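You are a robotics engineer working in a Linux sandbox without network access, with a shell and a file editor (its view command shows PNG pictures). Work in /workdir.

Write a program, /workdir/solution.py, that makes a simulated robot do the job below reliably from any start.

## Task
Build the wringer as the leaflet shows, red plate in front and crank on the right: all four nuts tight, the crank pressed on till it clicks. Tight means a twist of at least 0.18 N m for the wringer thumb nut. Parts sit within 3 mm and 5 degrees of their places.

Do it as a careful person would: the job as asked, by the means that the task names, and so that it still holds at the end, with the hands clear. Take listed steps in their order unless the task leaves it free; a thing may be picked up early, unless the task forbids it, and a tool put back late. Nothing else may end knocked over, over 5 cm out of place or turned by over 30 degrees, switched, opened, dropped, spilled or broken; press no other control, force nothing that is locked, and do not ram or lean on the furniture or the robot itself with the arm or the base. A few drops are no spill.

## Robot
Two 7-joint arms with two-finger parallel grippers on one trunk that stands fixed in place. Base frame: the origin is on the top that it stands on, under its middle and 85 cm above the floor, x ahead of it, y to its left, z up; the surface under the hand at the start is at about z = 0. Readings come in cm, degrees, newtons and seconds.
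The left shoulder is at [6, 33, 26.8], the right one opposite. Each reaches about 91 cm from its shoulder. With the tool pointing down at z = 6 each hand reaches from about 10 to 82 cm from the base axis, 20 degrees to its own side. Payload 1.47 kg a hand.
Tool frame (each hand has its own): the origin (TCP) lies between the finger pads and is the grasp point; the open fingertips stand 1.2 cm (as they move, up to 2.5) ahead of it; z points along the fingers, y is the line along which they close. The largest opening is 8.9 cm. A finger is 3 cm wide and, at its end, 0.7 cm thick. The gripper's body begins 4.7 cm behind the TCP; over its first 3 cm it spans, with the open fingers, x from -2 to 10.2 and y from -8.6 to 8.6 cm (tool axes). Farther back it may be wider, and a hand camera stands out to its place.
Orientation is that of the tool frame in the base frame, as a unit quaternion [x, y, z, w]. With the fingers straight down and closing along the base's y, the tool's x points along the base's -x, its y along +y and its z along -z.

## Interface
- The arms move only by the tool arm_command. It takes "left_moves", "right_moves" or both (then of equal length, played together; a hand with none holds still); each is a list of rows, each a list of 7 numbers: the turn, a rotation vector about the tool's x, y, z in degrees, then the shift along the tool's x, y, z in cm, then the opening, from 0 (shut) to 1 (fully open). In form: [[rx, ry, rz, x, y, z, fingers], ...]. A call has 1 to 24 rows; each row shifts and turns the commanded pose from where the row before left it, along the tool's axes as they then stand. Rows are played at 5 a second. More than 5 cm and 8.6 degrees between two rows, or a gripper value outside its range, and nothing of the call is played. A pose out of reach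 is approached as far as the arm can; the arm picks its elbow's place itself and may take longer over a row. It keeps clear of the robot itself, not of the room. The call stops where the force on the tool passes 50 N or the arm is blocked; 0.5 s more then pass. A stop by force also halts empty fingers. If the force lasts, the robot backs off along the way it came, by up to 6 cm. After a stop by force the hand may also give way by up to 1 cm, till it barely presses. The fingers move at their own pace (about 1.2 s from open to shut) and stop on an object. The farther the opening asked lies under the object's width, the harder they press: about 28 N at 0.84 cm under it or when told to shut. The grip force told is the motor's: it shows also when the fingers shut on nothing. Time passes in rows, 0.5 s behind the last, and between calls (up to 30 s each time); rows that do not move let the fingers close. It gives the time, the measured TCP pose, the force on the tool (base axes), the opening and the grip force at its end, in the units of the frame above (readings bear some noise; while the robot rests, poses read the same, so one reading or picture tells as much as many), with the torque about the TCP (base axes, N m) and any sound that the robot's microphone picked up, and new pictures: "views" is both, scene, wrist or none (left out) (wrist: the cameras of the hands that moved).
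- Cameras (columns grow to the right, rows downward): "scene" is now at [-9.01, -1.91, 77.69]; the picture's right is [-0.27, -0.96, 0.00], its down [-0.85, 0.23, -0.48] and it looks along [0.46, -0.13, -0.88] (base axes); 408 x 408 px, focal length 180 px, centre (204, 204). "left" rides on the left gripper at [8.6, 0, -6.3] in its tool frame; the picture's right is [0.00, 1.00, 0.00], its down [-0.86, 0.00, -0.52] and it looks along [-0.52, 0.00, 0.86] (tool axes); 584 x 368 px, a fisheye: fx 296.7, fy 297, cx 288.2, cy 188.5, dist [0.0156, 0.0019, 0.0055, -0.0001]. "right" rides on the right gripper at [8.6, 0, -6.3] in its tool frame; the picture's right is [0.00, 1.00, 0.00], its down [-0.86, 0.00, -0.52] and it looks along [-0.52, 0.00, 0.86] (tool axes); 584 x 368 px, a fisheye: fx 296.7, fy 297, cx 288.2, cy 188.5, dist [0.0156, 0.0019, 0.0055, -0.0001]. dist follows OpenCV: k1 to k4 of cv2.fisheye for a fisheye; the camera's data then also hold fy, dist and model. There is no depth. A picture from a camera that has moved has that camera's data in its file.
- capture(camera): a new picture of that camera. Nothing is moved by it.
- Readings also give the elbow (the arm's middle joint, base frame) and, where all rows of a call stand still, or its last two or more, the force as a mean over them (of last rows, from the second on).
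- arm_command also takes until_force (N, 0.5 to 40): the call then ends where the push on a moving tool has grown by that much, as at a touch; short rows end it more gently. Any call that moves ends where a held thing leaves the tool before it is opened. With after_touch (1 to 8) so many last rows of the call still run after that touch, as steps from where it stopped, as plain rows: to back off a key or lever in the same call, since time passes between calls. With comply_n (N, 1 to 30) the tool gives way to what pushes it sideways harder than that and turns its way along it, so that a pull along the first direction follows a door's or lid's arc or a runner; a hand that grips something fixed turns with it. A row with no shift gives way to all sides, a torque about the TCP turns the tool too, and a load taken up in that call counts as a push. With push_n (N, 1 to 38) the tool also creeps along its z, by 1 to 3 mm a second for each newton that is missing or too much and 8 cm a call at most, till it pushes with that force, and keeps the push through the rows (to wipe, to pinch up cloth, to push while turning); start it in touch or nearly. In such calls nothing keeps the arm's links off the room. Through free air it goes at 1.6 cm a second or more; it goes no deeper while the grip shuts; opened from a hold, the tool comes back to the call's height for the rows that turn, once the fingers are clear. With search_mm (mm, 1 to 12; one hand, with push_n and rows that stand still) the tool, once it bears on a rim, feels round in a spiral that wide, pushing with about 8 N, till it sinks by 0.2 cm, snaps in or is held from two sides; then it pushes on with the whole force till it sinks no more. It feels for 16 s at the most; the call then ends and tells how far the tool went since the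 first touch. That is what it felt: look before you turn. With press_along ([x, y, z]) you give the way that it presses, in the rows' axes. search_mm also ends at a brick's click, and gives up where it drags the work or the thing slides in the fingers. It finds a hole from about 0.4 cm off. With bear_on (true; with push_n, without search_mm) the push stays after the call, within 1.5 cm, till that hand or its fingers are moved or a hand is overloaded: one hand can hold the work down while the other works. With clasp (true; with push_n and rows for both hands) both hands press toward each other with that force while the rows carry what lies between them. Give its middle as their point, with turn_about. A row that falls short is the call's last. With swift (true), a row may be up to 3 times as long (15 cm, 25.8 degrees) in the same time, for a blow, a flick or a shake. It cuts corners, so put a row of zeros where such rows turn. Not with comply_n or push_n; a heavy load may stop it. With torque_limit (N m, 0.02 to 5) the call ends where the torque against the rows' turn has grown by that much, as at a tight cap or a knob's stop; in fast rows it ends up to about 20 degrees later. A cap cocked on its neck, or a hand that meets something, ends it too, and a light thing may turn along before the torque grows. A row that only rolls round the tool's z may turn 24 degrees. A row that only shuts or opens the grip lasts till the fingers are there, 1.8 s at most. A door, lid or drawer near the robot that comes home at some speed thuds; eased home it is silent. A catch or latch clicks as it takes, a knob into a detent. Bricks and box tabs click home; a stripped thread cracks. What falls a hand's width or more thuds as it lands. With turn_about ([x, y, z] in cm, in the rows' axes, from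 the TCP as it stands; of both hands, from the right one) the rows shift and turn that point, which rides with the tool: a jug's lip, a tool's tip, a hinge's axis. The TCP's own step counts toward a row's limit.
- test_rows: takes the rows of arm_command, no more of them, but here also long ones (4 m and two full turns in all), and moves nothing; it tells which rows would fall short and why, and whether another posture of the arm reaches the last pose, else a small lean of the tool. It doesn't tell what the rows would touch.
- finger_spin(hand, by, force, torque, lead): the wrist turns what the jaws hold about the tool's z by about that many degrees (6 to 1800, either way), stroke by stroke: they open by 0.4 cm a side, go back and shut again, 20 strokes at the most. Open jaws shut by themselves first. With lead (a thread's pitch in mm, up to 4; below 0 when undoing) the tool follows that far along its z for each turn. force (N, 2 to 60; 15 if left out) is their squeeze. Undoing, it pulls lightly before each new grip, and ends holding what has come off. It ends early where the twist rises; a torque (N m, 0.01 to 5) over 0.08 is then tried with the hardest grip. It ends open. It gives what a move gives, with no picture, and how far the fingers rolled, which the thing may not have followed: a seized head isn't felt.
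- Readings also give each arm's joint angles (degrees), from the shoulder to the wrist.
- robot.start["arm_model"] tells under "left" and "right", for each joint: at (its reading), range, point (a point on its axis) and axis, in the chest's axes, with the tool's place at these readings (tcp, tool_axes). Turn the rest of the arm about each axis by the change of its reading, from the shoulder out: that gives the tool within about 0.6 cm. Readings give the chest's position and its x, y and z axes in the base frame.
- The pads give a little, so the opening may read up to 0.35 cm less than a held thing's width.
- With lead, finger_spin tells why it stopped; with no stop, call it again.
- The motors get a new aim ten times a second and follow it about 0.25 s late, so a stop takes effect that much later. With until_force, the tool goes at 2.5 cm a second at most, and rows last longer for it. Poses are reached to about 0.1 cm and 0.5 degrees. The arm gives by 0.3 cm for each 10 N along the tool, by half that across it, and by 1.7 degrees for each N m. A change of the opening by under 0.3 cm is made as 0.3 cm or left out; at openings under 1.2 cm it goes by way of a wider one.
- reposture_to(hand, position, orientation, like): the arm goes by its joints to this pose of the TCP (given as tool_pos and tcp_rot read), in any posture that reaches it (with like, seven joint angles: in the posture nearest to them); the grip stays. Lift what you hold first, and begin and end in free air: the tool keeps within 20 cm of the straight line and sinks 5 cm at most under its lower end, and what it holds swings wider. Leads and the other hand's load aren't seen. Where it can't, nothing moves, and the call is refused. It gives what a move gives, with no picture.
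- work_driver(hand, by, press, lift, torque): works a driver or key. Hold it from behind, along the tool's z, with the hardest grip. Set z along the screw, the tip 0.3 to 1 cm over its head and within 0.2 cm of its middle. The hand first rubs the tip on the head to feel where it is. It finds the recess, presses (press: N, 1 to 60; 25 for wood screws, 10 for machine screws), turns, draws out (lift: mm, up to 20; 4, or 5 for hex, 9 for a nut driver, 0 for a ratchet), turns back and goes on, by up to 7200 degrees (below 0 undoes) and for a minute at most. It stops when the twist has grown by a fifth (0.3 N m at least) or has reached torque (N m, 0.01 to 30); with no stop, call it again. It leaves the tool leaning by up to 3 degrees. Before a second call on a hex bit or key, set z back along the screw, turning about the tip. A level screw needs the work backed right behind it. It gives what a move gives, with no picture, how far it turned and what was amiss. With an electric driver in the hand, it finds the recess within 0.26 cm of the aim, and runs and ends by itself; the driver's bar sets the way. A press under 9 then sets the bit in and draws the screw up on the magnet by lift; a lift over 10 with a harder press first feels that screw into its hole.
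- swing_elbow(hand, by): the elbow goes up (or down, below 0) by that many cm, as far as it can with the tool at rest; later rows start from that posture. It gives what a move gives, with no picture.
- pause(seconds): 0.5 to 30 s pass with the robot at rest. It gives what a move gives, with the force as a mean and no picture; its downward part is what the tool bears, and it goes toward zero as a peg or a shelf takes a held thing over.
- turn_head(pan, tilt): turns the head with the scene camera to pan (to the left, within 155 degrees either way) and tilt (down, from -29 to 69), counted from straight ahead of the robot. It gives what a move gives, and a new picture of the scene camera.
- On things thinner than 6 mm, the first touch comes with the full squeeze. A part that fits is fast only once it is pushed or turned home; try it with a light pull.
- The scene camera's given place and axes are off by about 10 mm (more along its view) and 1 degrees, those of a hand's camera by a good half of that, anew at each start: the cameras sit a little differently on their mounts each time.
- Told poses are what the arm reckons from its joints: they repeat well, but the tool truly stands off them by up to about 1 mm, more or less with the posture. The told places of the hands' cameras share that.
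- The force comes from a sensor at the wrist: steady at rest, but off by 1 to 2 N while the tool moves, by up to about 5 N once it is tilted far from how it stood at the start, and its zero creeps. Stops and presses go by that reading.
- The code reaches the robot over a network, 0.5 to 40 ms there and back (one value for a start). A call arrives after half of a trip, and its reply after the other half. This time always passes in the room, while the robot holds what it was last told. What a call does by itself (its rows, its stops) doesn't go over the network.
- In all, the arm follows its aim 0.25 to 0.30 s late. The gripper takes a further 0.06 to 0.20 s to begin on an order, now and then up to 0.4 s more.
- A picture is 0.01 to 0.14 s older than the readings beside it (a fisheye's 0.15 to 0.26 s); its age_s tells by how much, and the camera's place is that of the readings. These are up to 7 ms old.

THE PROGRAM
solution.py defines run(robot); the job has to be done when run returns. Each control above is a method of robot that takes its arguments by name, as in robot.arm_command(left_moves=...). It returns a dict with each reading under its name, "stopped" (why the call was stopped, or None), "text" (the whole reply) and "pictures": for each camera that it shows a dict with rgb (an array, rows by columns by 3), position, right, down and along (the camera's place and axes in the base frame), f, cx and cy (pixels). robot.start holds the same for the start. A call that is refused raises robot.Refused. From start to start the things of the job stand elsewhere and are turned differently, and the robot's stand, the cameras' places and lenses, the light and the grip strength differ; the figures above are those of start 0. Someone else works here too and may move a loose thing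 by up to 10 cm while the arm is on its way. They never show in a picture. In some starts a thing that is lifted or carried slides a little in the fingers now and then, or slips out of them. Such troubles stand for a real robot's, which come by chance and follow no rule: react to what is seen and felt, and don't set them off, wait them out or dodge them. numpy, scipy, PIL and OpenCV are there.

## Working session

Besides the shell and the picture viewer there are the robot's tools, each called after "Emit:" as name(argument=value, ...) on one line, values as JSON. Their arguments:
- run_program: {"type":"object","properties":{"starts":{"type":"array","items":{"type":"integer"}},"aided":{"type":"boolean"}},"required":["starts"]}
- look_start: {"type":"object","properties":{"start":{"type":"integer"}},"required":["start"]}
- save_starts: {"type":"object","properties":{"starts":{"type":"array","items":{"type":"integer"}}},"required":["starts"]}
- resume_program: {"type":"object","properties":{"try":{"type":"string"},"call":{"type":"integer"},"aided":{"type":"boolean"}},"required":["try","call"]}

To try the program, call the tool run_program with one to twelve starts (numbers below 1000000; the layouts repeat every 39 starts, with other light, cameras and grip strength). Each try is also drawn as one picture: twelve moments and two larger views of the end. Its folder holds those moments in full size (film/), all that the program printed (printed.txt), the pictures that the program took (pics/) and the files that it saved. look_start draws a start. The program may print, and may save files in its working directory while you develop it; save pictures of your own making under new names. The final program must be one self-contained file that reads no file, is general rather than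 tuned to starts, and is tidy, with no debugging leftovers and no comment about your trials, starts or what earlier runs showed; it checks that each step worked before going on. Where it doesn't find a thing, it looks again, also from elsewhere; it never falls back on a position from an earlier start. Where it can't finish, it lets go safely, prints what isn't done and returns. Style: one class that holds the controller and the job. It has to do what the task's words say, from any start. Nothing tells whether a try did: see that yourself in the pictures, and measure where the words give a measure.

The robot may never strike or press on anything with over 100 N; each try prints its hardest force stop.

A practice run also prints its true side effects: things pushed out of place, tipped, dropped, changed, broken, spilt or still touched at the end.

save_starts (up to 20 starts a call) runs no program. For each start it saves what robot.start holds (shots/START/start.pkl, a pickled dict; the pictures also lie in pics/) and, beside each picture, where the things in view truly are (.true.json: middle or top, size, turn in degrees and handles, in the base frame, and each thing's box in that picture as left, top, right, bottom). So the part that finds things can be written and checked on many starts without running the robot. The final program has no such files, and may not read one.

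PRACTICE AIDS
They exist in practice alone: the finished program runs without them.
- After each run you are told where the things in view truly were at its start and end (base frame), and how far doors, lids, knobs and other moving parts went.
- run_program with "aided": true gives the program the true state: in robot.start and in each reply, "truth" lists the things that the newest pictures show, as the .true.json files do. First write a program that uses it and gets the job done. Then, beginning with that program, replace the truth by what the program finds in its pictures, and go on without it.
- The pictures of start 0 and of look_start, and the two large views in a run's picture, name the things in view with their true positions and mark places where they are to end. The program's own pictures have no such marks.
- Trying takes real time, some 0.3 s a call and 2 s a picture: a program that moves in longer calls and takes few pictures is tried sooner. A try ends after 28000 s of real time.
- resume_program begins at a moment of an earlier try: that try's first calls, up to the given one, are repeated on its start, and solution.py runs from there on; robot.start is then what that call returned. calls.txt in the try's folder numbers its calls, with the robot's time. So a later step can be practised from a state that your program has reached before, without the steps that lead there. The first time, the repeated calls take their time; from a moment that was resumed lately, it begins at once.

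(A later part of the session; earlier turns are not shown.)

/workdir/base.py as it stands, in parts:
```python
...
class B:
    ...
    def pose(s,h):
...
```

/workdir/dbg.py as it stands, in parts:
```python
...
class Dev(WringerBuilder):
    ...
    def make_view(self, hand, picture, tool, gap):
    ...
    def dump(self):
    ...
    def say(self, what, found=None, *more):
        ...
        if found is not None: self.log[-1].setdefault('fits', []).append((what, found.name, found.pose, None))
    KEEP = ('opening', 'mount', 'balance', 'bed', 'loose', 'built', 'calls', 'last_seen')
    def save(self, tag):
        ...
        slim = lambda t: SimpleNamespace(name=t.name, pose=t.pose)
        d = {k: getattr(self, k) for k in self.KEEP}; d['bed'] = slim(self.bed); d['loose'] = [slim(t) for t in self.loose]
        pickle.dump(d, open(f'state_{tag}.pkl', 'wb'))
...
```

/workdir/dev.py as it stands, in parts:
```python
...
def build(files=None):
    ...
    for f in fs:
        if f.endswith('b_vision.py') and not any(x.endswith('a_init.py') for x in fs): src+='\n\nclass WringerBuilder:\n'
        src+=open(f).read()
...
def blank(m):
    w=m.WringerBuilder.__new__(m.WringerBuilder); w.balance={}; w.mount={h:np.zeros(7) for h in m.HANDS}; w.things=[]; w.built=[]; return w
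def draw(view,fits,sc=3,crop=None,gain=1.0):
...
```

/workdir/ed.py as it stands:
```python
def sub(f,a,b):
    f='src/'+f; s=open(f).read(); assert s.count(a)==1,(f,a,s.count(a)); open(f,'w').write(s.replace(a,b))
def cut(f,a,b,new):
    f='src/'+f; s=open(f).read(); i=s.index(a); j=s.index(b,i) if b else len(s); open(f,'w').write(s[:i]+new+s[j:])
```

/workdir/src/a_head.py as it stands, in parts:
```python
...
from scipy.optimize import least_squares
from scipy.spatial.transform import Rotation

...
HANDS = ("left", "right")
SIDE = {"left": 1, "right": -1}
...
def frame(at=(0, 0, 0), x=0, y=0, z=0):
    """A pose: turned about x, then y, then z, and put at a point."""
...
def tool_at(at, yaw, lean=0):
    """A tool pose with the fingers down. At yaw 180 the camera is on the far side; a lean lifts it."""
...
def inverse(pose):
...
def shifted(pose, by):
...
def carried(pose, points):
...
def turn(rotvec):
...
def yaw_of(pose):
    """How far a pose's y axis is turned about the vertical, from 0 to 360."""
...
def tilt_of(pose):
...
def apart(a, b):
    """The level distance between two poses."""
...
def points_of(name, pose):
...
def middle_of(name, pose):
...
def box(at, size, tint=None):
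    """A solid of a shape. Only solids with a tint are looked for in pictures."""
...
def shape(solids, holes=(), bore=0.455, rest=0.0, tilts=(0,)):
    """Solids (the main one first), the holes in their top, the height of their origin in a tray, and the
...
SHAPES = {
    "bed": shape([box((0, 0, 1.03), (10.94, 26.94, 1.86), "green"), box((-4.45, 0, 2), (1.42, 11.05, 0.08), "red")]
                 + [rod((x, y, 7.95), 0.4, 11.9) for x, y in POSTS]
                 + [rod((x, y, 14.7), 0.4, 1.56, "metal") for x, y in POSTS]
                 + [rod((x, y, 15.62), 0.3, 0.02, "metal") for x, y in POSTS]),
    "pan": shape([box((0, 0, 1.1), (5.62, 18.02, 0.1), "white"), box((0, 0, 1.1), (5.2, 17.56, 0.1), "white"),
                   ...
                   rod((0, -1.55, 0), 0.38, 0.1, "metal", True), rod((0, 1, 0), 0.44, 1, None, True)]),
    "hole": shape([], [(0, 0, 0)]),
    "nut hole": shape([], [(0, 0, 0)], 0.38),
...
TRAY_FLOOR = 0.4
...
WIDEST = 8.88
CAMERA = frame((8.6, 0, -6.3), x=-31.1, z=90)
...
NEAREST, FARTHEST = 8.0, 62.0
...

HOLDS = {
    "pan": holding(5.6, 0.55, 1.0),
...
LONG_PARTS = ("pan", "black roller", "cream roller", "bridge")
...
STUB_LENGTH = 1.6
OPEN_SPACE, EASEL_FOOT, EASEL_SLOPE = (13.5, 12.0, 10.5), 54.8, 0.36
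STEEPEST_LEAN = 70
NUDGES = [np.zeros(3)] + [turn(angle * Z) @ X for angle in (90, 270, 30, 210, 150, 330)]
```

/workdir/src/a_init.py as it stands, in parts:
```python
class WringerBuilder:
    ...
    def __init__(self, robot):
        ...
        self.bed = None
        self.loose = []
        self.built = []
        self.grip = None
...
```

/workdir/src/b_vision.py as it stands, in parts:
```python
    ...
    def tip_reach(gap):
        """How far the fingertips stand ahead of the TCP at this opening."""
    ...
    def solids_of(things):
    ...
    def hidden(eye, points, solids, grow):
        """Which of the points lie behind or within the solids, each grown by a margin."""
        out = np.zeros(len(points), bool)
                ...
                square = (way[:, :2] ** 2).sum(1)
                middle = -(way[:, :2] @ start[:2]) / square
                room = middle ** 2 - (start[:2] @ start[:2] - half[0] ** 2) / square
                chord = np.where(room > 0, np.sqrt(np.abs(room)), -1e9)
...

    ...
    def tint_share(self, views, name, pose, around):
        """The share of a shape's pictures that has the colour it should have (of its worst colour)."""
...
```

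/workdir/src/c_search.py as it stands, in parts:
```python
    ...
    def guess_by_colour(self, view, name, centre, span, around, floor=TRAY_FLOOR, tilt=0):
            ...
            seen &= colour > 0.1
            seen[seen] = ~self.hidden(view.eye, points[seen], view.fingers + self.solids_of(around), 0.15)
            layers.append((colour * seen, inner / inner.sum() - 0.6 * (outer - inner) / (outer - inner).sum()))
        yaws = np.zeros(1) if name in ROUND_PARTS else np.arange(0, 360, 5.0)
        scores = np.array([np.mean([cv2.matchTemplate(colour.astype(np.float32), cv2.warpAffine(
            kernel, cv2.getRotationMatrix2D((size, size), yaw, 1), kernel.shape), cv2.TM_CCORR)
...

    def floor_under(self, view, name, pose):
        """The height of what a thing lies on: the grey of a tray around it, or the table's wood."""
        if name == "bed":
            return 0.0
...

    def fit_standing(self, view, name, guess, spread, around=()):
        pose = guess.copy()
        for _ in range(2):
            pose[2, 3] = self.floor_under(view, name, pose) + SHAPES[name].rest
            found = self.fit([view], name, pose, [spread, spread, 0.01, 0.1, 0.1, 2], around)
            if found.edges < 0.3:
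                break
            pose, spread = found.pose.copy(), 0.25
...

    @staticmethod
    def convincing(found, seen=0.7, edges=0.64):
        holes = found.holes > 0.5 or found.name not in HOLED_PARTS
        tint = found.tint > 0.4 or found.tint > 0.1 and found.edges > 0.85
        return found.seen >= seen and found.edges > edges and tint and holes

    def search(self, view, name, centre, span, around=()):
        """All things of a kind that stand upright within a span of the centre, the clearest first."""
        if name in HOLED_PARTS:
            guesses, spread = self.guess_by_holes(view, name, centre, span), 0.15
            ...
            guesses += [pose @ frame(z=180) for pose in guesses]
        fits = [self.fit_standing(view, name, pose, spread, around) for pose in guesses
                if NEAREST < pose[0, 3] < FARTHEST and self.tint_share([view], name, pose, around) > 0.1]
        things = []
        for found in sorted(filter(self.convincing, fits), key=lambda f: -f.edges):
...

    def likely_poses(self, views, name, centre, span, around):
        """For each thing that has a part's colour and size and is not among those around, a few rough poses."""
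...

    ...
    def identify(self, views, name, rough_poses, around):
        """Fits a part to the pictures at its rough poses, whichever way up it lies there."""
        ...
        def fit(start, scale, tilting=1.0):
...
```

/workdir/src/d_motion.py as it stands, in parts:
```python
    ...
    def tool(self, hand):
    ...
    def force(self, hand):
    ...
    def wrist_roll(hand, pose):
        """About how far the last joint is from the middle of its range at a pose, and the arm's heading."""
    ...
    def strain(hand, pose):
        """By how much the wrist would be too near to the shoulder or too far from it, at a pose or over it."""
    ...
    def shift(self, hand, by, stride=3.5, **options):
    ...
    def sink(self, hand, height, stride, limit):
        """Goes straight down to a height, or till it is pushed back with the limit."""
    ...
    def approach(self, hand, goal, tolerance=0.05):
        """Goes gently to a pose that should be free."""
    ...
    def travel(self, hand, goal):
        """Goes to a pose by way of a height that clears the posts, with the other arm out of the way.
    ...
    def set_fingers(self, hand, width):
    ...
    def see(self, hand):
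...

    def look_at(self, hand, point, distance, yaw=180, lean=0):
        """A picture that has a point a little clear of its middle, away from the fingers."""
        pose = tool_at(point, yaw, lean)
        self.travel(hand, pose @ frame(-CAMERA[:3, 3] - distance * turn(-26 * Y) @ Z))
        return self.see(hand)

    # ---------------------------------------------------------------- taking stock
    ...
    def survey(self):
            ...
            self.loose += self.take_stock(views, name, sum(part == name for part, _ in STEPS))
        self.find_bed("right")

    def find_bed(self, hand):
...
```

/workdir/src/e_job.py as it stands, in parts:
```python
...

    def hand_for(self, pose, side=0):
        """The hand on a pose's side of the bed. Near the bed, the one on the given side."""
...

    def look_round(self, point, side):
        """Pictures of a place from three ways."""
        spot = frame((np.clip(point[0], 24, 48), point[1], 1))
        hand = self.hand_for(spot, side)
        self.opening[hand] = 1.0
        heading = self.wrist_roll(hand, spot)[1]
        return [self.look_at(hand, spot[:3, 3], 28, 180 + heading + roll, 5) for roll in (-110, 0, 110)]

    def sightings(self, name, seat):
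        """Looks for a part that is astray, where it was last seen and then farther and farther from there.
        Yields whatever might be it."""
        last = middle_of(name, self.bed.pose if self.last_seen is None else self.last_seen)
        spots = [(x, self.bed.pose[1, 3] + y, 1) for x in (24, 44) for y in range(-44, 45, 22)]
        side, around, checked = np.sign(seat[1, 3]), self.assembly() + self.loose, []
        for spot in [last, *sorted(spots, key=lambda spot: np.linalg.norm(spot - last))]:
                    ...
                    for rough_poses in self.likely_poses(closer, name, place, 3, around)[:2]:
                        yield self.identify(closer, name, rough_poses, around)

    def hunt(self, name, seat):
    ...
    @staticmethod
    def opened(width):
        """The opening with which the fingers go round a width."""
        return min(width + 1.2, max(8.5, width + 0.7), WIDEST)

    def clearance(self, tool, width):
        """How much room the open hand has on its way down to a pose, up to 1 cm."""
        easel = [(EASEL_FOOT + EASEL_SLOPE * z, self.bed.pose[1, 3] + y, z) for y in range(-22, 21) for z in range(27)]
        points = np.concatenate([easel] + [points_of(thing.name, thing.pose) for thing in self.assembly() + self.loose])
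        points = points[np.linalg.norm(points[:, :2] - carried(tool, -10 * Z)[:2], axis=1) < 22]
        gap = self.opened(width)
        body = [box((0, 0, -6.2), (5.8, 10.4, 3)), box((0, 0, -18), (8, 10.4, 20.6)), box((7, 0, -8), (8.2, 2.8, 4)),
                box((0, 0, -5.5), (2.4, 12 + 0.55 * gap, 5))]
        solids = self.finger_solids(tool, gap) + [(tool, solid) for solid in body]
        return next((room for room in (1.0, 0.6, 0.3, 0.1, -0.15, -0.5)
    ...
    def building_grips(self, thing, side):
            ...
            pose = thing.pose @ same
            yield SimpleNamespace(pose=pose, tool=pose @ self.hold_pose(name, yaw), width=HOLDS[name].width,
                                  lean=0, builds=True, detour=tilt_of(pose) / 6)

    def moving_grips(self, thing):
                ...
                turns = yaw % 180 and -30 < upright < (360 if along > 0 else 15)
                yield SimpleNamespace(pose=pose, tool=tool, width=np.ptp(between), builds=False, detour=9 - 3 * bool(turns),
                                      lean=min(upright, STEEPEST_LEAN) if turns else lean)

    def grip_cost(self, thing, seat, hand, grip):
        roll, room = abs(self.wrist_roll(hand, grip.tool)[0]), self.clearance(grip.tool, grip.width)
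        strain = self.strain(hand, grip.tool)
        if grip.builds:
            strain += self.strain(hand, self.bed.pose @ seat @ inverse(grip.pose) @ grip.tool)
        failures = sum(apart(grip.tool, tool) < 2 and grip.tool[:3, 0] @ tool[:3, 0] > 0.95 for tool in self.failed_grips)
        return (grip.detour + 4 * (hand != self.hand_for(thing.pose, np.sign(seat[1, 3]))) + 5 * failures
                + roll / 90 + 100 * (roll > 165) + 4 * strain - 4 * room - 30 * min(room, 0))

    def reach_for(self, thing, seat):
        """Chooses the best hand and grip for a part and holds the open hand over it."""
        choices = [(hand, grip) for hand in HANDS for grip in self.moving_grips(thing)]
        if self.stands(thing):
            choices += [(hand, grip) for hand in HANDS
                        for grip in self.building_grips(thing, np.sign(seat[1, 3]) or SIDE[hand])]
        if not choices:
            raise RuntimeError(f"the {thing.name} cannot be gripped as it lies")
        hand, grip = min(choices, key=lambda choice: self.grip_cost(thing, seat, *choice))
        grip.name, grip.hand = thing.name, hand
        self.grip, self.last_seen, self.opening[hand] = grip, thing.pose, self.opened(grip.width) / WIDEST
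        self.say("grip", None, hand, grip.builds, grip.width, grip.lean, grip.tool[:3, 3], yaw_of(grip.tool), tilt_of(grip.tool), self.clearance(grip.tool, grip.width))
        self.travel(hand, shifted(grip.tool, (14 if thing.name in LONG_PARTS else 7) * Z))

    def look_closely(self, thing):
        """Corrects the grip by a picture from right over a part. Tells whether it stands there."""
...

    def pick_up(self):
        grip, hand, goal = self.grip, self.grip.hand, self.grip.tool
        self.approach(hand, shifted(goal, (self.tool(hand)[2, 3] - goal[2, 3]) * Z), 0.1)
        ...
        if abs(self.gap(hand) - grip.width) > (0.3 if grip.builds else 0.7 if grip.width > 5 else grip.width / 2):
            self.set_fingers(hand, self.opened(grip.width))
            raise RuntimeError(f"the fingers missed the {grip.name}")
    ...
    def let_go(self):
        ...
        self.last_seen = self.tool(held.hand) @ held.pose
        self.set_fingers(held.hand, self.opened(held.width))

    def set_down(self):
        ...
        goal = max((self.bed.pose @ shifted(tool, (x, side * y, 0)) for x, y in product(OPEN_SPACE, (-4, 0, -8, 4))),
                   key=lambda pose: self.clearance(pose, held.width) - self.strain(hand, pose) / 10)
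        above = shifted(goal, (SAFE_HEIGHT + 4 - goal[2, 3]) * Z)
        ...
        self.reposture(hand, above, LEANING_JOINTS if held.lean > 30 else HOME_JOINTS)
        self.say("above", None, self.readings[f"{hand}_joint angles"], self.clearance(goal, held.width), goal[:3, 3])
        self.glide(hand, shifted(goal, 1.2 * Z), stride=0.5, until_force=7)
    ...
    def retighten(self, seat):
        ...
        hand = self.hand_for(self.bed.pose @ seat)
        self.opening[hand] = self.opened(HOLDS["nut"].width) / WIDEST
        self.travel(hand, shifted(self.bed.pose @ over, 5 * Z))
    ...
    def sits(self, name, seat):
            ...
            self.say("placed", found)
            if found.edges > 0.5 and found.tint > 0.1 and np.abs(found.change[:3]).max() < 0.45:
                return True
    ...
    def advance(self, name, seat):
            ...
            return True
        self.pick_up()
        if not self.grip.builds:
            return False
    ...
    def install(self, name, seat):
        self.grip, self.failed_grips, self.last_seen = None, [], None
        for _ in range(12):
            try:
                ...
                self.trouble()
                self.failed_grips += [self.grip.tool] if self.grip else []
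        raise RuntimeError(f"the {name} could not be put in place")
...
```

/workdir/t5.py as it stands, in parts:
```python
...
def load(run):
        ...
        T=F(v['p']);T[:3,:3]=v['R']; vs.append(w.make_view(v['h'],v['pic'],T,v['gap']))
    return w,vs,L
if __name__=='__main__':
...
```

View /workdir/v/a.png

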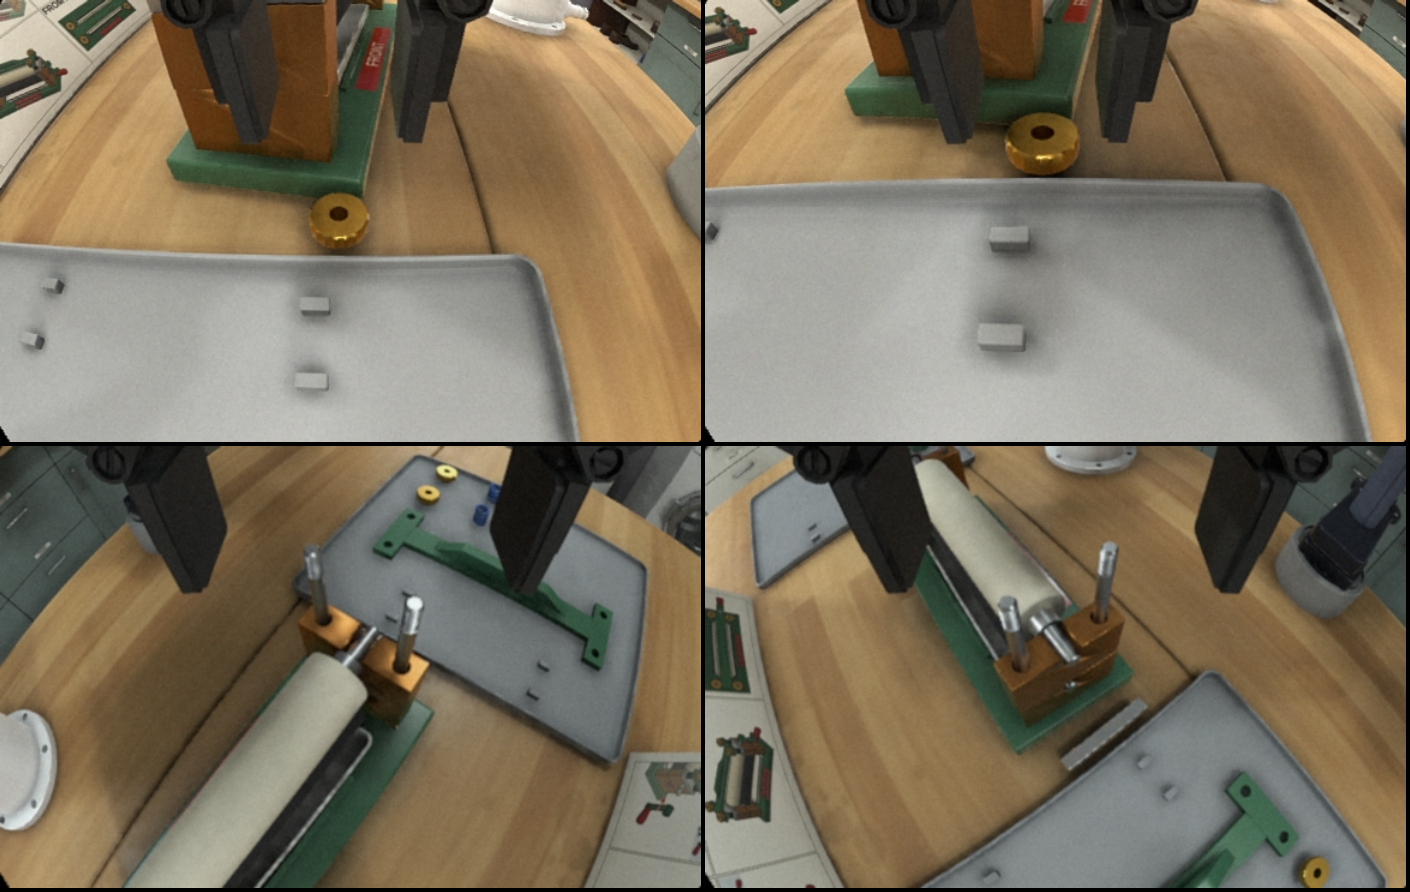

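```bash
cd /workdir; python - <<'E'
s=open('t5.py').read()
a=s.index("    vs=[]\n"); b=s.index("    return w,vs,L")
s=s[:a]+'''    def mk(v):
        T=F(v['p']);T[:3,:3]=v['R']; return w.make_view(v['h'],v['pic'],T,v['gap'])
    for h in m.HANDS:
        for v in L:
            if v['h']==h: mk(v); break
    class Lazy:
        def __init__(s): s.c={}
        def __len__(s): return len(L)
        def __getitem__(s,i):
            if isinstance(i,slice): return [s[k] for k in range(len(L))[i]]
            if i not in s.c: s.c[i]=mk(L[i])
            return s.c[i]
    vs=Lazy()
'''+s[b:]
open('t5.py','w').write(s)
E
free -m | head -2; python t22.py 021_start5{2,3,4,5,6,7} 021_start6{0,2} 2>&1 | grep -v Warn | tail -3
```

```text
               total        used        free      shared  buff/cache   available
Mem:            3984         301        3770          13          74        3683
  im=np.nan_to_num(np.nanmedian(acc,0)).clip(0,255).astype('uint8')
```

View /workdir/v/a.png

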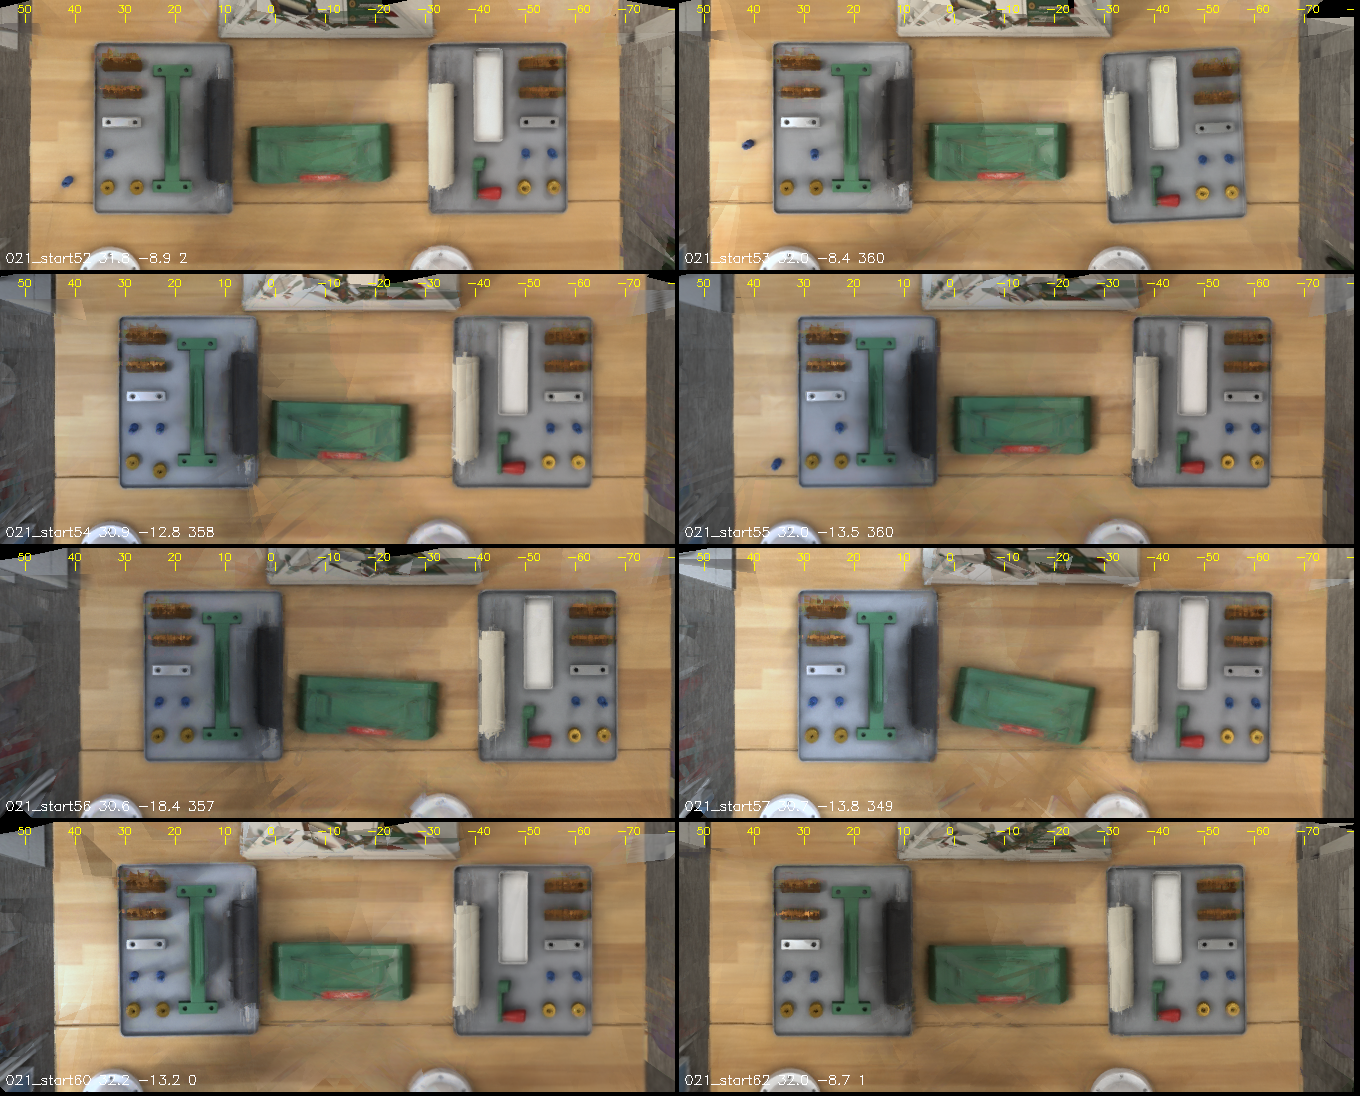

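```bash
cd /workdir; cp -r src src_old4; cat > t23.py <<'E'
from t5 import *
import itertools
def tray(a,b,h,t):
    return m.shape([m.box((0,0,0.05),(a-t,b-t,0.1),'steel')]+[m.box((s*(a-t)/2,0,h/2),(t,b-2,h),'steel') for s in(-1,1)]+[m.box((0,s*(b-t)/2,h/2),(a-2,t,h),'steel') for s in(-1,1)])
data=[]
for r,ys in (('021_start56',(12.3,-54.2)),('021_start62',(22.2,-44.4))):
    w,vs,L=load(r); data+=[(w,vs[1:10],ys[0]),(w,vs[11:20],ys[1])]
def score(p):
    m.SHAPES['tray']=tray(*p); tot=0; e=[]
    for w,v,y in data:
        f=w.fit(v,'tray',F((36.5,y,0)),[.3,.3,.001,.01,.01,.5]); tot+=f.evidence; e.append(f.edges)
    return tot,np.round(e,2),f.pose[:3,3]
p=[33.8,27.6,1.1,0.3]
for k,opts in ((0,(33.6,33.8,34,34.2)),(1,(27.4,27.6,27.8,28)),(2,(0.8,1.0,1.2,1.4,1.6)),(3,(0.15,0.25,0.39)),(0,(33.6,33.8,34,34.2)),(1,(27.4,27.6,27.8,28))):
    res=[]
    for o in opts: p[k]=o; res.append((score(p),o))
    print(k,[(o,round(s[0])) for s,o in res]); best=max(res,key=lambda r:r[0][0]); p[k]=best[1]
print(p,best)
E
time python t23.py; cat st.py; python st.py 021 placed | head -20
```

```text
0 [(33.6, 5325), (33.8, 5655), (34, 5764), (34.2, 6289)]
1 [(27.4, 6128), (27.6, 6289), (27.8, 5982), (28, 5300)]
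2 [(0.8, 4193), (1.0, 5266), (1.2, 5797), (1.4, 3435), (1.6, 1589)]
3 [(0.15, 4839), (0.25, 5461), (0.39, 4111)]
0 [(33.6, 5462), (33.8, 6136), (34, 6651), (34.2, 5461)]
1 [(27.4, 6744), (27.6, 6651), (27.8, 5672), (28, 5147)]
[34, 27.4, 1.2, 0.25] ((np.float32(6744.1235), array([0.68, 0.7 , 0.72, 0.66]), array([ 36.527, -44.404,  -0.   ])), 27.4)
import re,glob,sys,numpy as np,collections
np.set_printoptions(precision=2,suppress=True,linewidth=200)
S=collections.defaultdict(list)
for f in sorted(glob.glob(f'runs/{sys.argv[1]}_*/log.txt')):
    part=None
    for l in open(f):
        if l.startswith('=='): part=re.match(r'== \d+ ([a-z ]+) \(',l)[1]
        m=re.match(r' \[\d+\|v(\d+)\] ([a-z ]+?) \[([^\]]*)\] e([\d.]+) h([\d.]+) t([\d.]+) s([\d.]+)',l)
        if m: S[m[2],part].append((f[5:-8]+':'+m[1],np.array(m[3].split(),float),*map(float,m.groups()[3:])))
for (what,part),v in sorted(S.items()):
    if what not in sys.argv[2:]: continue
    C=np.array([x[1] for x in v]); E=np.array([x[2:] for x in v]); k=np.argsort(E[:,0])[:2]
    print(what,part,len(v),'mean',C.mean(0),'sd',C.std(0),'e',np.percentile(E[:,0],[0,10,50]),'h',np.percentile(E[:,1],[0,10]),'t',np.percentile(E[:,2],[0,10]),[v[i][0][4:] for i in k])
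real	1m5.146s
user	1m30.577s
sys	0m10.951s
Traceback (most recent call last):
  File "/workdir/st.py", line 7, in <module>
    if l.startswith('=='): part=re.match(r'== \d+ ([a-z ]+) \(',l)[1]
                                ~~~~~~~~~~~~~~~~~~~~~~~~~~~~~~~~~~^^^
TypeError: 'NoneType' object is not subscriptable
```

```bash
cd /workdir; sed -i 's/(\[a-z \]+) \\(/([a-z ]+) [(\\[]/' st.py; grep -n "startswith" st.py; cat > st2.py <<'E'
# placed fits that ended a step (accepted), and those that did not
import re,glob,sys,numpy as np,collections
A=collections.defaultdict(list); R=collections.defaultdict(list)
for run in sys.argv[1:]:
  for f in sorted(glob.glob(f'runs/{run}_*/log.txt')):
    L=open(f).read().split('\n'); part=None
    for i,l in enumerate(L):
        if l.startswith('=='): part=re.match(r'== \d+ ([a-z ]+) [(\[]',l)[1]
        m=re.match(r' \[\d+\|v(\d+)\] placed \[([^\]]*)\] e([\d.]+) h([\d.]+) t([\d.]+) s([\d.]+)',l)
        if m:
            row=(f[5:8]+f[14:-8]+':'+m[1],*map(float,m.groups()[2:]),np.abs(np.array(m[2].split(),float)[:3]).max())
            (A if L[i+1].startswith('==') else R)[part].append(row)
for p in A:
    print(p,len(A[p]),'low e',sorted(A[p],key=lambda r:r[1])[:5],'\n    low t',sorted(A[p],key=lambda r:r[3])[:3],'\n    rej',sorted(R[p],key=lambda r:-r[1]*min(1,r[3]*2))[:3])
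E
python st2.py 018 021 | sed 's/np.float64//g; s/[(),'"'"']//g'
```

```text
7:        if l.startswith('=='): part=re.match(r'== \d+ ([a-z ]+) [(\[]',l)[1]
pan 19 low e [02155:35 0.54 0.0 1.0 1.0 0.31 01850:23 0.69 0.0 1.0 1.0 0.11 02154:32 0.7 0.0 1.0 1.0 0.1 01849:23 0.74 0.0 1.0 1.0 0.06 01842:23 0.77 0.0 1.0 1.0 0.08] 
    low t [01840:23 0.85 0.0 1.0 1.0 0.05 01842:23 0.77 0.0 1.0 1.0 0.08 01843:23 0.91 0.0 1.0 1.0 0.09] 
    rej []
block 76 low e [02152:54 0.52 0.16 0.51 0.84 0.09 02154:48 0.53 0.27 0.59 0.83 0.07 01847:27 0.8 0.62 0.91 0.88 0.06 02155:39 0.83 0.76 0.94 0.91 0.06 01842:27 0.84 0.73 0.88 0.88 0.11] 
    low t [02152:54 0.52 0.16 0.51 0.84 0.09 02154:48 0.53 0.27 0.59 0.83 0.07 01848:27 0.93 0.89 0.78 0.89 0.1] 
    rej [02156:30 0.27 0.18 0.0 0.88 0.2 02156:31 0.34 0.43 0.0 0.71 0.12 02156:32 0.26 0.39 0.0 0.69 0.35]
black roller 19 low e [01848:35 0.69 0.0 0.68 0.88 0.09 01840:35 0.72 0.0 0.77 0.86 0.14 01844:35 0.77 0.0 0.79 0.86 0.15 01847:35 0.77 0.0 0.87 0.86 0.3 02152:50 0.77 0.0 0.94 0.88 0.22] 
    low t [01849:36 0.81 0.0 0.64 0.9 0.12 01848:35 0.69 0.0 0.68 0.88 0.09 01843:39 0.82 0.0 0.72 0.88 0.08] 
    rej []
cream roller 19 low e [02157:108 0.58 0.0 1.0 0.93 0.18 01850:47 0.68 0.0 1.0 0.9 0.09 01848:47 0.72 0.0 1.0 0.9 0.09 01844:47 0.74 0.0 1.0 0.91 0.11 01840:47 0.75 0.0 1.0 0.89 0.07] 
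    low t [01840:47 0.75 0.0 1.0 0.89 0.07 01842:56 0.76 0.0 1.0 0.88 0.09 01843:51 0.75 0.0 1.0 0.91 0.06] 
    rej []
plate 36 low e [01849:52 0.89 0.86 1.0 0.89 0.12 02154:86 0.9 0.79 1.0 0.83 0.37 02158:78 0.92 0.82 1.0 0.88 0.09 01845:57 0.93 0.86 1.0 0.89 0.09 01848:51 0.93 0.86 1.0 0.89 0.15] 
    low t [01843:62 0.95 0.94 0.96 0.81 0.1 02152:84 0.99 1.0 0.98 0.88 0.05 02163:68 1.0 1.0 0.98 0.89 0.05] 
    rej [02152:72 0.94 0.95 1.0 0.85 0.45 02152:73 0.88 0.95 1.0 0.84 0.49 02154:71 0.32 0.17 1.0 0.68 0.11]
spring 69 low e [01848:63 0.58 0.45 1.0 0.69 0.24 01845:77 0.66 0.55 1.0 0.88 0.18 02152:109 0.67 0.64 1.0 0.68 0.22 02157:124 0.67 0.64 1.0 0.88 0.11 01843:70 0.68 0.64 1.0 0.68 0.21] 
    low t [01845:65 0.85 0.73 0.94 0.87 0.16 01845:73 0.77 0.5 0.96 0.88 0.06 02154:109 0.83 0.73 0.97 0.88 0.05] 
    rej [02154:138 0.96 1.0 0.99 0.64 0.49 02154:114 0.89 0.82 1.0 0.64 0.49 02154:126 0.87 0.82 1.0 0.64 0.47]
bridge 17 low e [01842:88 0.73 0.35 1.0 0.95 0.03 01844:75 0.77 0.56 1.0 0.95 0.11 01840:78 0.8 0.5 1.0 0.94 0.12 01845:81 0.82 0.45 0.95 0.87 0.09 02158:117 0.83 0.58 1.0 0.91 0.07] 
    low t [02153:116 0.87 0.69 0.89 0.89 0.08 02160:139 0.89 0.78 0.92 0.9 0.06 01845:81 0.82 0.45 0.95 0.87 0.09] 
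    rej []
nut 27 low e [01847:90 0.58 0.0 1.0 0.93 0.03 01842:96 0.6 0.0 0.92 0.93 0.07 01845:93 0.62 0.33 0.99 0.93 0.07 01850:80 0.63 0.0 1.0 0.89 0.02 01842:100 0.65 0.42 0.98 0.93 0.06] 
    low t [01845:85 0.9 0.89 0.34 0.93 0.02 01842:92 0.92 1.0 0.91 0.91 0.05 01844:79 0.92 1.0 0.91 0.92 0.03] 
    rej [01847:94 0.99 1.0 0.9 0.93 0.06 01842:104 0.97 1.0 0.91 0.92 0.03 01849:92 0.93 1.0 0.95 0.86 0.05]
```

```bash
cd /workdir; cat > p1.py <<'E'
from ed import *
sub('a_head.py','from scipy.spatial.transform import Rotation','from scipy.spatial import KDTree\nfrom scipy.spatial.transform import Rotation')
sub('a_head.py','''    "hole": shape(''','''    "tray": shape([box((0, 0, 0.05), (33.75, 27.15, 0.1), "steel")]
                  + [box((x, 0, 0.6), (0.25, 26, 1.2), "steel") for x in (-16.87, 16.87)]
                  + [box((0, y, 0.6), (32.6, 0.25, 1.2), "steel") for y in (-13.57, 13.57)]),
    "hole": shape(''')
sub('a_head.py','''HOLDS = {''','''def grip_on(pose, tool, width, detour, builds=False, lean=0, drag=None):
    """A way to handle a part that lies at a pose. It builds with it, or sets it down elsewhere with the hand
    at a lean, or drags it by a shift with shut fingers. The detour tells how much more work is left then."""
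    gap = 0 if drag is not None else min(width + 1.2, max(8.5, width + 0.7), WIDEST)
    return SimpleNamespace(pose=pose, tool=tool, width=width, gap=gap, detour=detour, builds=builds, lean=lean, drag=drag)


HOLDS = {''')
sub('a_init.py','''        self.loose = []
''','''        self.trays = []
        self.loose = []
''')
sub('b_vision.py','''"""Which of the points lie behind or within the solids, each grown by a margin."""''','''"""Which of the points lie behind or within the solids, each grown by a margin. Each point may have
        an eye of its own."""''')
sub('b_vision.py','''middle = -(way[:, :2] @ start[:2]) / square
                room = middle ** 2 - (start[:2] @ start[:2] - half[0] ** 2) / square''','''middle = -(way * start)[:, :2].sum(1) / square
                room = middle ** 2 - ((start[..., :2] ** 2).sum(-1) - half[0] ** 2) / square''')
sub('c_search.py','''            seen[seen] = ~self.hidden(view.eye, points[seen], view.fingers + self.solids_of(around), 0.15)
''','''            seen[seen] = ~self.hidden(view.eye, points[seen], view.fingers + self.solids_of(around), 0.15)
            if name == "plate":
                seen[seen] = ~self.hidden(-1e4 * Z, points[seen], self.solids_of(self.trays), 0.6)
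''')
sub('c_search.py','''if name == "bed":''','''if name in ("bed", "tray"):''')
cut('c_search.py','    def fit_standing(','    @staticmethod\n    def convincing','''    def fit_standing(self, view, name, guess, spread, around=()):
        found = self.fit([view], name, guess, [spread, spread, 0.01, 0.1, 0.1, 2], around)
        if found.edges < 0.3:
            return found
        return self.fit([view], name, found.pose, [0.25, 0.25, 0.01, 0.1, 0.1, 2], around)

''')
sub('c_search.py','''        fits = [self.fit_standing(view, name, pose, spread, around) for pose in guesses
                if NEAREST < pose[0, 3] < FARTHEST and self.tint_share([view], name, pose, around) > 0.1]
''','''        fits = []
        for pose in guesses:
            if NEAREST < pose[0, 3] < FARTHEST and self.tint_share([view], name, pose, around) > 0.1:
                pose[2, 3] = self.floor_under(view, name, pose) + SHAPES[name].rest
                fits.append(self.fit_standing(view, name, pose, spread, around))
''')
sub('c_search.py','''    def likely_poses(''','''    def has_room(self, name, pose, around):
        """Whether a part could be at a pose: over the table, before the easel and not within other things."""
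        points, (x, y, _) = points_of(name, pose), middle_of(name, pose)
        behind_easel = x > EASEL_FOOT and abs(y - self.bed.pose[1, 3]) < EASEL_WIDTH / 2
        sunk = self.hidden(points + 0.01 * Z, points, self.solids_of(around), -0.45).mean()
        return NEAREST < x < FARTHEST and not behind_easel and sunk < 0.05

    def likely_poses(''')
sub('d_motion.py','''    def look_at(self, hand, point, distance, yaw=180, lean=0):
        """A picture that has a point a little clear of its middle, away from the fingers."""
        pose = tool_at(point, yaw, lean)
        self.travel(hand, pose @ frame(-CAMERA[:3, 3] - distance * turn(-26 * Y) @ Z))
        return self.see(hand)
''','''    @staticmethod
    def viewpoint(point, distance, yaw, lean):
        """The tool's pose for a picture that has a point a little clear of its middle, away from the fingers."""
        return tool_at(point, yaw, lean) @ frame(-CAMERA[:3, 3] - distance * turn(-26 * Y) @ Z)

    def look_at(self, hand, point, distance, yaw, lean):
        self.travel(hand, self.viewpoint(point, distance, yaw, lean))
        return self.see(hand)
''')
sub('d_motion.py','''        self.find_bed("right")
''','''        self.trays = self.take_stock(views, "tray", 2)
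        self.find_bed("right")
''')
sub('a_head.py','OPEN_SPACE, EASEL_FOOT, EASEL_SLOPE = (13.5, 12.0, 10.5), 54.8, 0.36','OPEN_SPACE = (13.5, 12.0, 10.5)\nEASEL_FOOT, EASEL_WIDTH, EASEL_SLOPE = 54.8, 44, 0.36')
E
python p1.py; sed -i 's/w.things=\[\]; w.built=\[\]/w.things=[]; w.built=[]; w.trays=[]; w.loose=[]/' dev.py; cat t17.py t16.py
```

```text
# offline survey stock
from t5 import *
for run in sys.argv[2:]:
    w,vs,L=load(run); st=pickle.load(open(f'runs/{run}/state_0.pkl','rb'))
    n=sum(l['call']<=st['calls'] and l['bed'] is None for l in L)
    views=[]
    for h in m.HANDS:
        idx=[i for i in range(n) if L[i]['h']==h]
        idx=idx[:9] if run.startswith('018') else idx[1:10]
        views+=[vs[i] for i in idx]
    t0=time.time(); out=[]
    for name in (m.HOLDS if sys.argv[1]=='all' else sys.argv[1].split(',')):
        need=sum(p==name for p,_ in m.STEPS); got=w.take_stock(views,name,need)
        out.append(f'{name} {len(got)}/{need} e{min([g.edges for g in got],default=0):.2f} t{min([g.tint for g in got],default=0):.2f}')
    print(run,n,f'{time.time()-t0:.0f}s',out)
# offline: which grip wins for each normal part
from t5 import *
from types import SimpleNamespace as NS
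for run in sorted(glob.glob('runs/01[89]_*/state_0.pkl')):
    st=pickle.load(open(run,'rb')); w=blank(m); w.bed=st['bed']; w.loose=list(st['loose']); w.built=[]; w.failed_grips=[]; w.opening={}; w.last_seen=None
    w.travel=lambda *a: None; w.say=lambda *a: None; w.look_closely=lambda t: True
    out=[];t0=time.time()
    for name,place in m.STEPS:
        seat=F(place); w.last_seen=None
        if not any(t.name==name for t in w.loose): out.append(name+':MISSING'); continue
        w.find_part(name,seat); g=w.grip; c=w.clearance(g.tool,g.width); r=w.wrist_roll(g.hand,g.tool)[0]
        if not g.builds or c<0.3 or abs(r)>150 or 'roller' in name and m.tilt_of(g.pose)>1: out.append(f'{name}{np.sign(place[1])}:{g.hand[0]} b{int(g.builds)} c{c} r{r:.0f} t{m.tilt_of(g.pose):.0f}')
        w.built.append((name,seat))
    print(run[5:-12],f'{time.time()-t0:.0f}s',out)
```

```bash
cd /workdir; cat > p2.py <<'E'
from ed import *
cut('a_head.py','def grip_on(','HOLDS = {','''def opened(width):
    """The opening with which the fingers go round a width."""
    return min(width + 1.2, max(8.5, width + 0.7), WIDEST)


def grip_on(pose, tool, width, detour, builds=False, lean=0, drag=None):
    """A way to handle a part that lies at a pose: to build with it, to set it down elsewhere with the hand
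    at a lean, or to drag it by a shift. The detour tells how much work is left after that."""
    return SimpleNamespace(pose=pose, tool=tool, width=width, gap=opened(width) if drag is None else 0,
                           detour=detour, builds=builds, lean=lean, drag=drag)


''')
f='e_job.py'
sub(f,'''    def hand_for(''','''    def surroundings(self):
        return self.assembly() + self.loose + self.trays

    def hand_for(''')
cut(f,'    def look_round(','    def sightings(','''    def look_round(self, point, side):
        """Three pictures of a place, as far as possible from ways that the wringer doesn't block."""
        spot = frame((np.clip(point[0], 24, 48), point[1], 1))
        hand = self.hand_for(spot, side)
        self.opening[hand] = 1.0
        yaws = 180 + self.wrist_roll(hand, spot)[1] + np.array([0, -110, 110, -55, 55, -150, 150])
        eyes = np.array([(self.viewpoint(spot[:3, 3], 28, yaw, 5) @ CAMERA)[:3, 3] for yaw in yaws])
        blocked = self.hidden(eyes, np.tile(point, (len(yaws), 1)), self.solids_of(self.assembly()), 0.3)
        return [self.look_at(hand, spot[:3, 3], 28, yaw, 5) for yaw in sorted(yaws[np.argsort(blocked, kind="stable")[:3]])]

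''')
sub(f,'np.sign(seat[1, 3]), self.assembly() + self.loose, []','np.sign(seat[1, 3]), self.surroundings(), []')
sub(f,'''                        yield self.identify(closer, name, rough_poses, around)
''','''                        found = self.identify(closer, name, rough_poses, around)
                        if self.has_room(name, found.pose, around):
                            yield found
''')
cut(f,'''    @staticmethod
    def opened(''','''        body = [box(''','''    def obstacles(self):
        """Points on all that stands up from the table."""
        easel = [(EASEL_FOOT + EASEL_SLOPE * z, self.bed.pose[1, 3] + y - EASEL_WIDTH / 2, z)
                 for y in range(EASEL_WIDTH) for z in range(27)]
        points = np.concatenate([easel] + [points_of(thing.name, thing.pose) for thing in self.surroundings()])
        return points[points[:, 2] > TRAY_FLOOR + 0.1]

    def clearance(self, tool, gap):
        """How much room the hand has on its way down to a pose, up to 1 cm."""
        points = self.obstacles()
        points = points[np.linalg.norm(points[:, :2] - carried(tool, -10 * Z)[:2], axis=1) < 22]
''')
sub(f,'''            yield SimpleNamespace(pose=pose, tool=pose @ self.hold_pose(name, yaw), width=HOLDS[name].width,
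                                  lean=0, builds=True, detour=tilt_of(pose) / 6)
''','''            yield grip_on(pose, pose @ self.hold_pose(name, yaw), HOLDS[name].width, tilt_of(pose) / 6, builds=True)
''')
sub(f,'''                yield SimpleNamespace(pose=pose, tool=tool, width=np.ptp(between), builds=False, detour=9 - 3 * bool(turns),
                                      lean=min(upright, STEEPEST_LEAN) if turns else lean)
''','''                yield grip_on(pose, tool, np.ptp(between), 6 if turns else 9,
                              lean=min(upright, STEEPEST_LEAN) if turns else lean)

    def way_out(self, thing):
        """The level shift that gives a part the most room without running it into anything."""
        points, solids = points_of(thing.name, thing.pose), self.solids_of(self.surroundings())
        plan, obstacles = KDTree(points[:, :2]), self.obstacles()

        def merit(way):
            room = plan.query((obstacles - way)[:, :2], distance_upper_bound=12)[0] - 0.3 * obstacles[:, 2]
            blocked = self.hidden(points + way, points, solids, -0.15).mean()
            return room.min(initial=3) - 0.05 * np.linalg.norm(way) - 30 * blocked

        return max((length * turn(angle * Z) @ self.bed.pose[:3, 0]
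                    for angle in range(0, 360, 10) for length in (3, 6, 10, 14)), key=merit)

    def drags(self, thing):
        """Ways to put an edge of the shut fingertips on a part's top and draw it into the open."""
        points, middle, way = points_of(thing.name, thing.pose), middle_of(thing.name, thing.pose), self.way_out(thing)
        top = points[np.linalg.norm(points[:, :2] - middle[:2], axis=1) < 1, 2].max()
        for yaw, lean in product(range(0, 360, 30), (-8, -28)):
            tips = tool_at((*middle[:2], top), yaw_of(self.bed.pose) + yaw, lean)
            yield grip_on(thing.pose, tips @ frame((-1.5, 0, -self.tip_reach(0))), 0, 14, drag=way)
''')
cut(f,'    def grip_cost(','    def look_closely(','''    def grip_cost(self, thing, seat, hand, grip):
        way = [grip.tool] if grip.drag is None else [shifted(grip.tool, share * grip.drag) for share in (0, 0.4, 1)]
        roll, room = abs(self.wrist_roll(hand, grip.tool)[0]), min(self.clearance(tool, grip.gap) for tool in way)
        if grip.builds:
            way.append(self.bed.pose @ seat @ inverse(grip.pose) @ grip.tool)
        repeats = sum(1 + (grip.tool[:3, 0] @ other.tool[:3, 0] > 0.95) for other in self.spent_grips
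                      if apart(grip.pose, other.pose) < 2 and (grip.drag is None) == (other.drag is None))
        return (grip.detour + 4 * (hand != self.hand_for(thing.pose, np.sign(seat[1, 3]))) + 4 * repeats
                + roll / 90 + 100 * (roll > 165) + 4 * sum(self.strain(hand, tool) for tool in way)
                - 4 * room - 30 * min(room, 0))

    def reach_for(self, thing, seat):
        """Chooses the best hand and grip for a part and holds that hand over it."""
        choices = list(product(HANDS, [*self.moving_grips(thing), *self.drags(thing)]))
        if self.stands(thing):
            choices += [(hand, grip) for hand in HANDS
                        for grip in self.building_grips(thing, np.sign(seat[1, 3]) or SIDE[hand])]
        hand, grip = min(choices, key=lambda choice: self.grip_cost(thing, seat, *choice))
        grip.name, grip.hand = thing.name, hand
        self.grip, self.last_seen, self.opening[hand] = grip, thing.pose, grip.gap / WIDEST
        self.say("grip", None, hand, grip.builds, grip.width, grip.lean, grip.tool[:3, 3], yaw_of(grip.tool), tilt_of(grip.tool), self.clearance(grip.tool, grip.gap), "" if grip.drag is None else grip.drag)
        self.travel(hand, shifted(grip.tool, (14 if thing.name in LONG_PARTS else 7) * Z))

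''')
sub(f,'''    def pick_up(self):
''','''    def drag(self):
        grip, hand = self.grip, self.grip.hand
        self.approach(hand, shifted(grip.tool, 1.2 * Z), 0.1)
        free = self.force(hand)
        self.sink(hand, grip.tool[2, 3] - 1.5, 0.1, 4)
        self.shift(hand, (self.force(hand)[2] - free[2] - DRAG_PRESS) * 0.03 * Z)
        before = self.tool(hand)[:3, 3]
        self.say("pressing", None, before - grip.tool[:3, 3], self.force(hand) - free)
        self.shift(hand, grip.drag, 0.4, until_force=12)
        self.say("dragged", None, self.tool(hand)[:3, 3] - before, self.force(hand) - free)
        self.last_seen = shifted(grip.pose, self.tool(hand)[:3, 3] - before)
        self.spent_grips.append(grip)
        self.shift(hand, 3 * Z, 1.0)

    def pick_up(self):
''')
sub(f,'self.set_fingers(hand, self.opened(grip.width))','self.set_fingers(hand, grip.gap)')
sub(f,'self.set_fingers(held.hand, self.opened(held.width))','self.set_fingers(held.hand, opened(held.width))')
sub(f,'key=lambda pose: self.clearance(pose, held.width)','key=lambda pose: self.clearance(pose, opened(held.width))')
sub(f,'self.clearance(goal, held.width)','self.clearance(goal, opened(held.width))')
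sub(f,'self.opened(HOLDS["nut"].width)','opened(HOLDS["nut"].width)')
sub(f,'if found.edges > 0.5 and found.tint > 0.1 and np.abs','if found.edges > max(0.5, 1.3 - found.tint) and np.abs')
sub(f,'''        self.pick_up()
        if not self.grip.builds:''','''        if self.grip.drag is not None:
            self.drag()
            return False
        self.pick_up()
        if not self.grip.builds:''')
sub(f,'self.grip, self.failed_grips, self.last_seen = None, [], None\n        for _ in range(12):','self.grip, self.spent_grips, self.last_seen = None, [], None\n        for _ in range(20):')
sub(f,'self.failed_grips += [self.grip.tool] if self.grip else []','self.spent_grips += [self.grip] if self.grip else []')
sub('a_init.py','failed_grips','spent_grips')
sub('a_head.py','STEEPEST_LEAN = 70','STEEPEST_LEAN = 70\nDRAG_PRESS = 7')
E
python p2.py; sed -i "s/'loose', 'built'/'loose', 'trays', 'built'/; s/d\['loose'\] = \[slim(t) for t in self.loose\]/d['loose'] = [slim(t) for t in self.loose]; d['trays'] = [slim(t) for t in self.trays]/" dbg.py
cat > t24.py <<'E'
# offline: survey again (parts and trays), stores trays, reports grips of normal parts
from t5 import *
from types import SimpleNamespace as NS
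for run in sys.argv[1:]:
    w,vs,L=load(run); st=pickle.load(open(f'runs/{run}/state_0.pkl','rb'))
    n=sum(l['call']<=st['calls'] and l['bed'] is None for l in L); views=[]
    for h in m.HANDS:
        idx=[i for i in range(n) if L[i]['h']==h]
        views+=[vs[i] for i in (idx[:9] if run.startswith('018') else idx[1:10])]
    t0=time.time(); tr=w.take_stock(views,'tray',2); t1=time.time()-t0
    w.trays=[NS(name='tray',pose=t.pose) for t in tr]; pickle.dump(w.trays,open(f'runs/{run}/trays.pkl','wb'))
    w.bed=st['bed']; w.loose=list(st['loose']); w.built=[]; w.spent_grips=[]; w.opening={}
    w.travel=lambda *a: None; w.say=lambda *a: None; w.look_closely=lambda t: True
    out=[];t0=time.time()
    for name,place in m.STEPS:
        seat=F(place); w.last_seen=None
        if not any(t.name==name for t in w.loose): out.append(name+':MISSING'); continue
        w.find_part(name,seat); g=w.grip; c=w.clearance(g.tool,g.gap); r=w.wrist_roll(g.hand,g.tool)[0]
        if not g.builds or c<0.3 or abs(r)>150 or 'roller' in name and m.tilt_of(g.pose)>1: out.append(f'{name}{np.sign(place[1])}:{g.hand[0]} b{int(g.builds)} c{c} r{r:.0f} t{m.tilt_of(g.pose):.0f}')
        w.built.append((name,seat))
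    print(run,f'{t1:.0f}s',[f'{t.pose[0,3]:.1f} {t.pose[1,3]:.1f} {m.yaw_of(t.pose):.0f} e{t.edges:.2f}' for t in tr],f'{time.time()-t0:.0f}s',out,flush=True)
E
export OMP_NUM_THREADS=1 OPENBLAS_NUM_THREADS=1; (timeout 550 python t24.py 021_start5{2,3} > o1.txt 2>&1 &  timeout 550 python t24.py 021_start5{4,5} > o2.txt 2>&1; wait); cat o1.txt o2.txt
```

```text
021_start52 19s ['36.4 -44.6 0 e0.78', '36.4 22.4 360 e0.72'] 51s ['cream roller0:r b1 c0.1 r3 t0', 'plate1.0:l b1 c0.1 r4 t0']
021_start53 19s ['35.0 -43.9 2 e0.74'] 47s ['cream roller0:r b1 c0.1 r4 t0', 'plate-1.0:r b1 c0.1 r35 t0']
021_start54 18s ['36.5 -49.6 180 e0.73'] 47s ['cream roller0:r b1 c0.1 r11 t0']
021_start55 18s ['36.5 -49.5 359 e0.71'] 46s ['cream roller0:r b1 c0.1 r11 t0', 'plate-1.0:r b1 c0.1 r38 t0']
```

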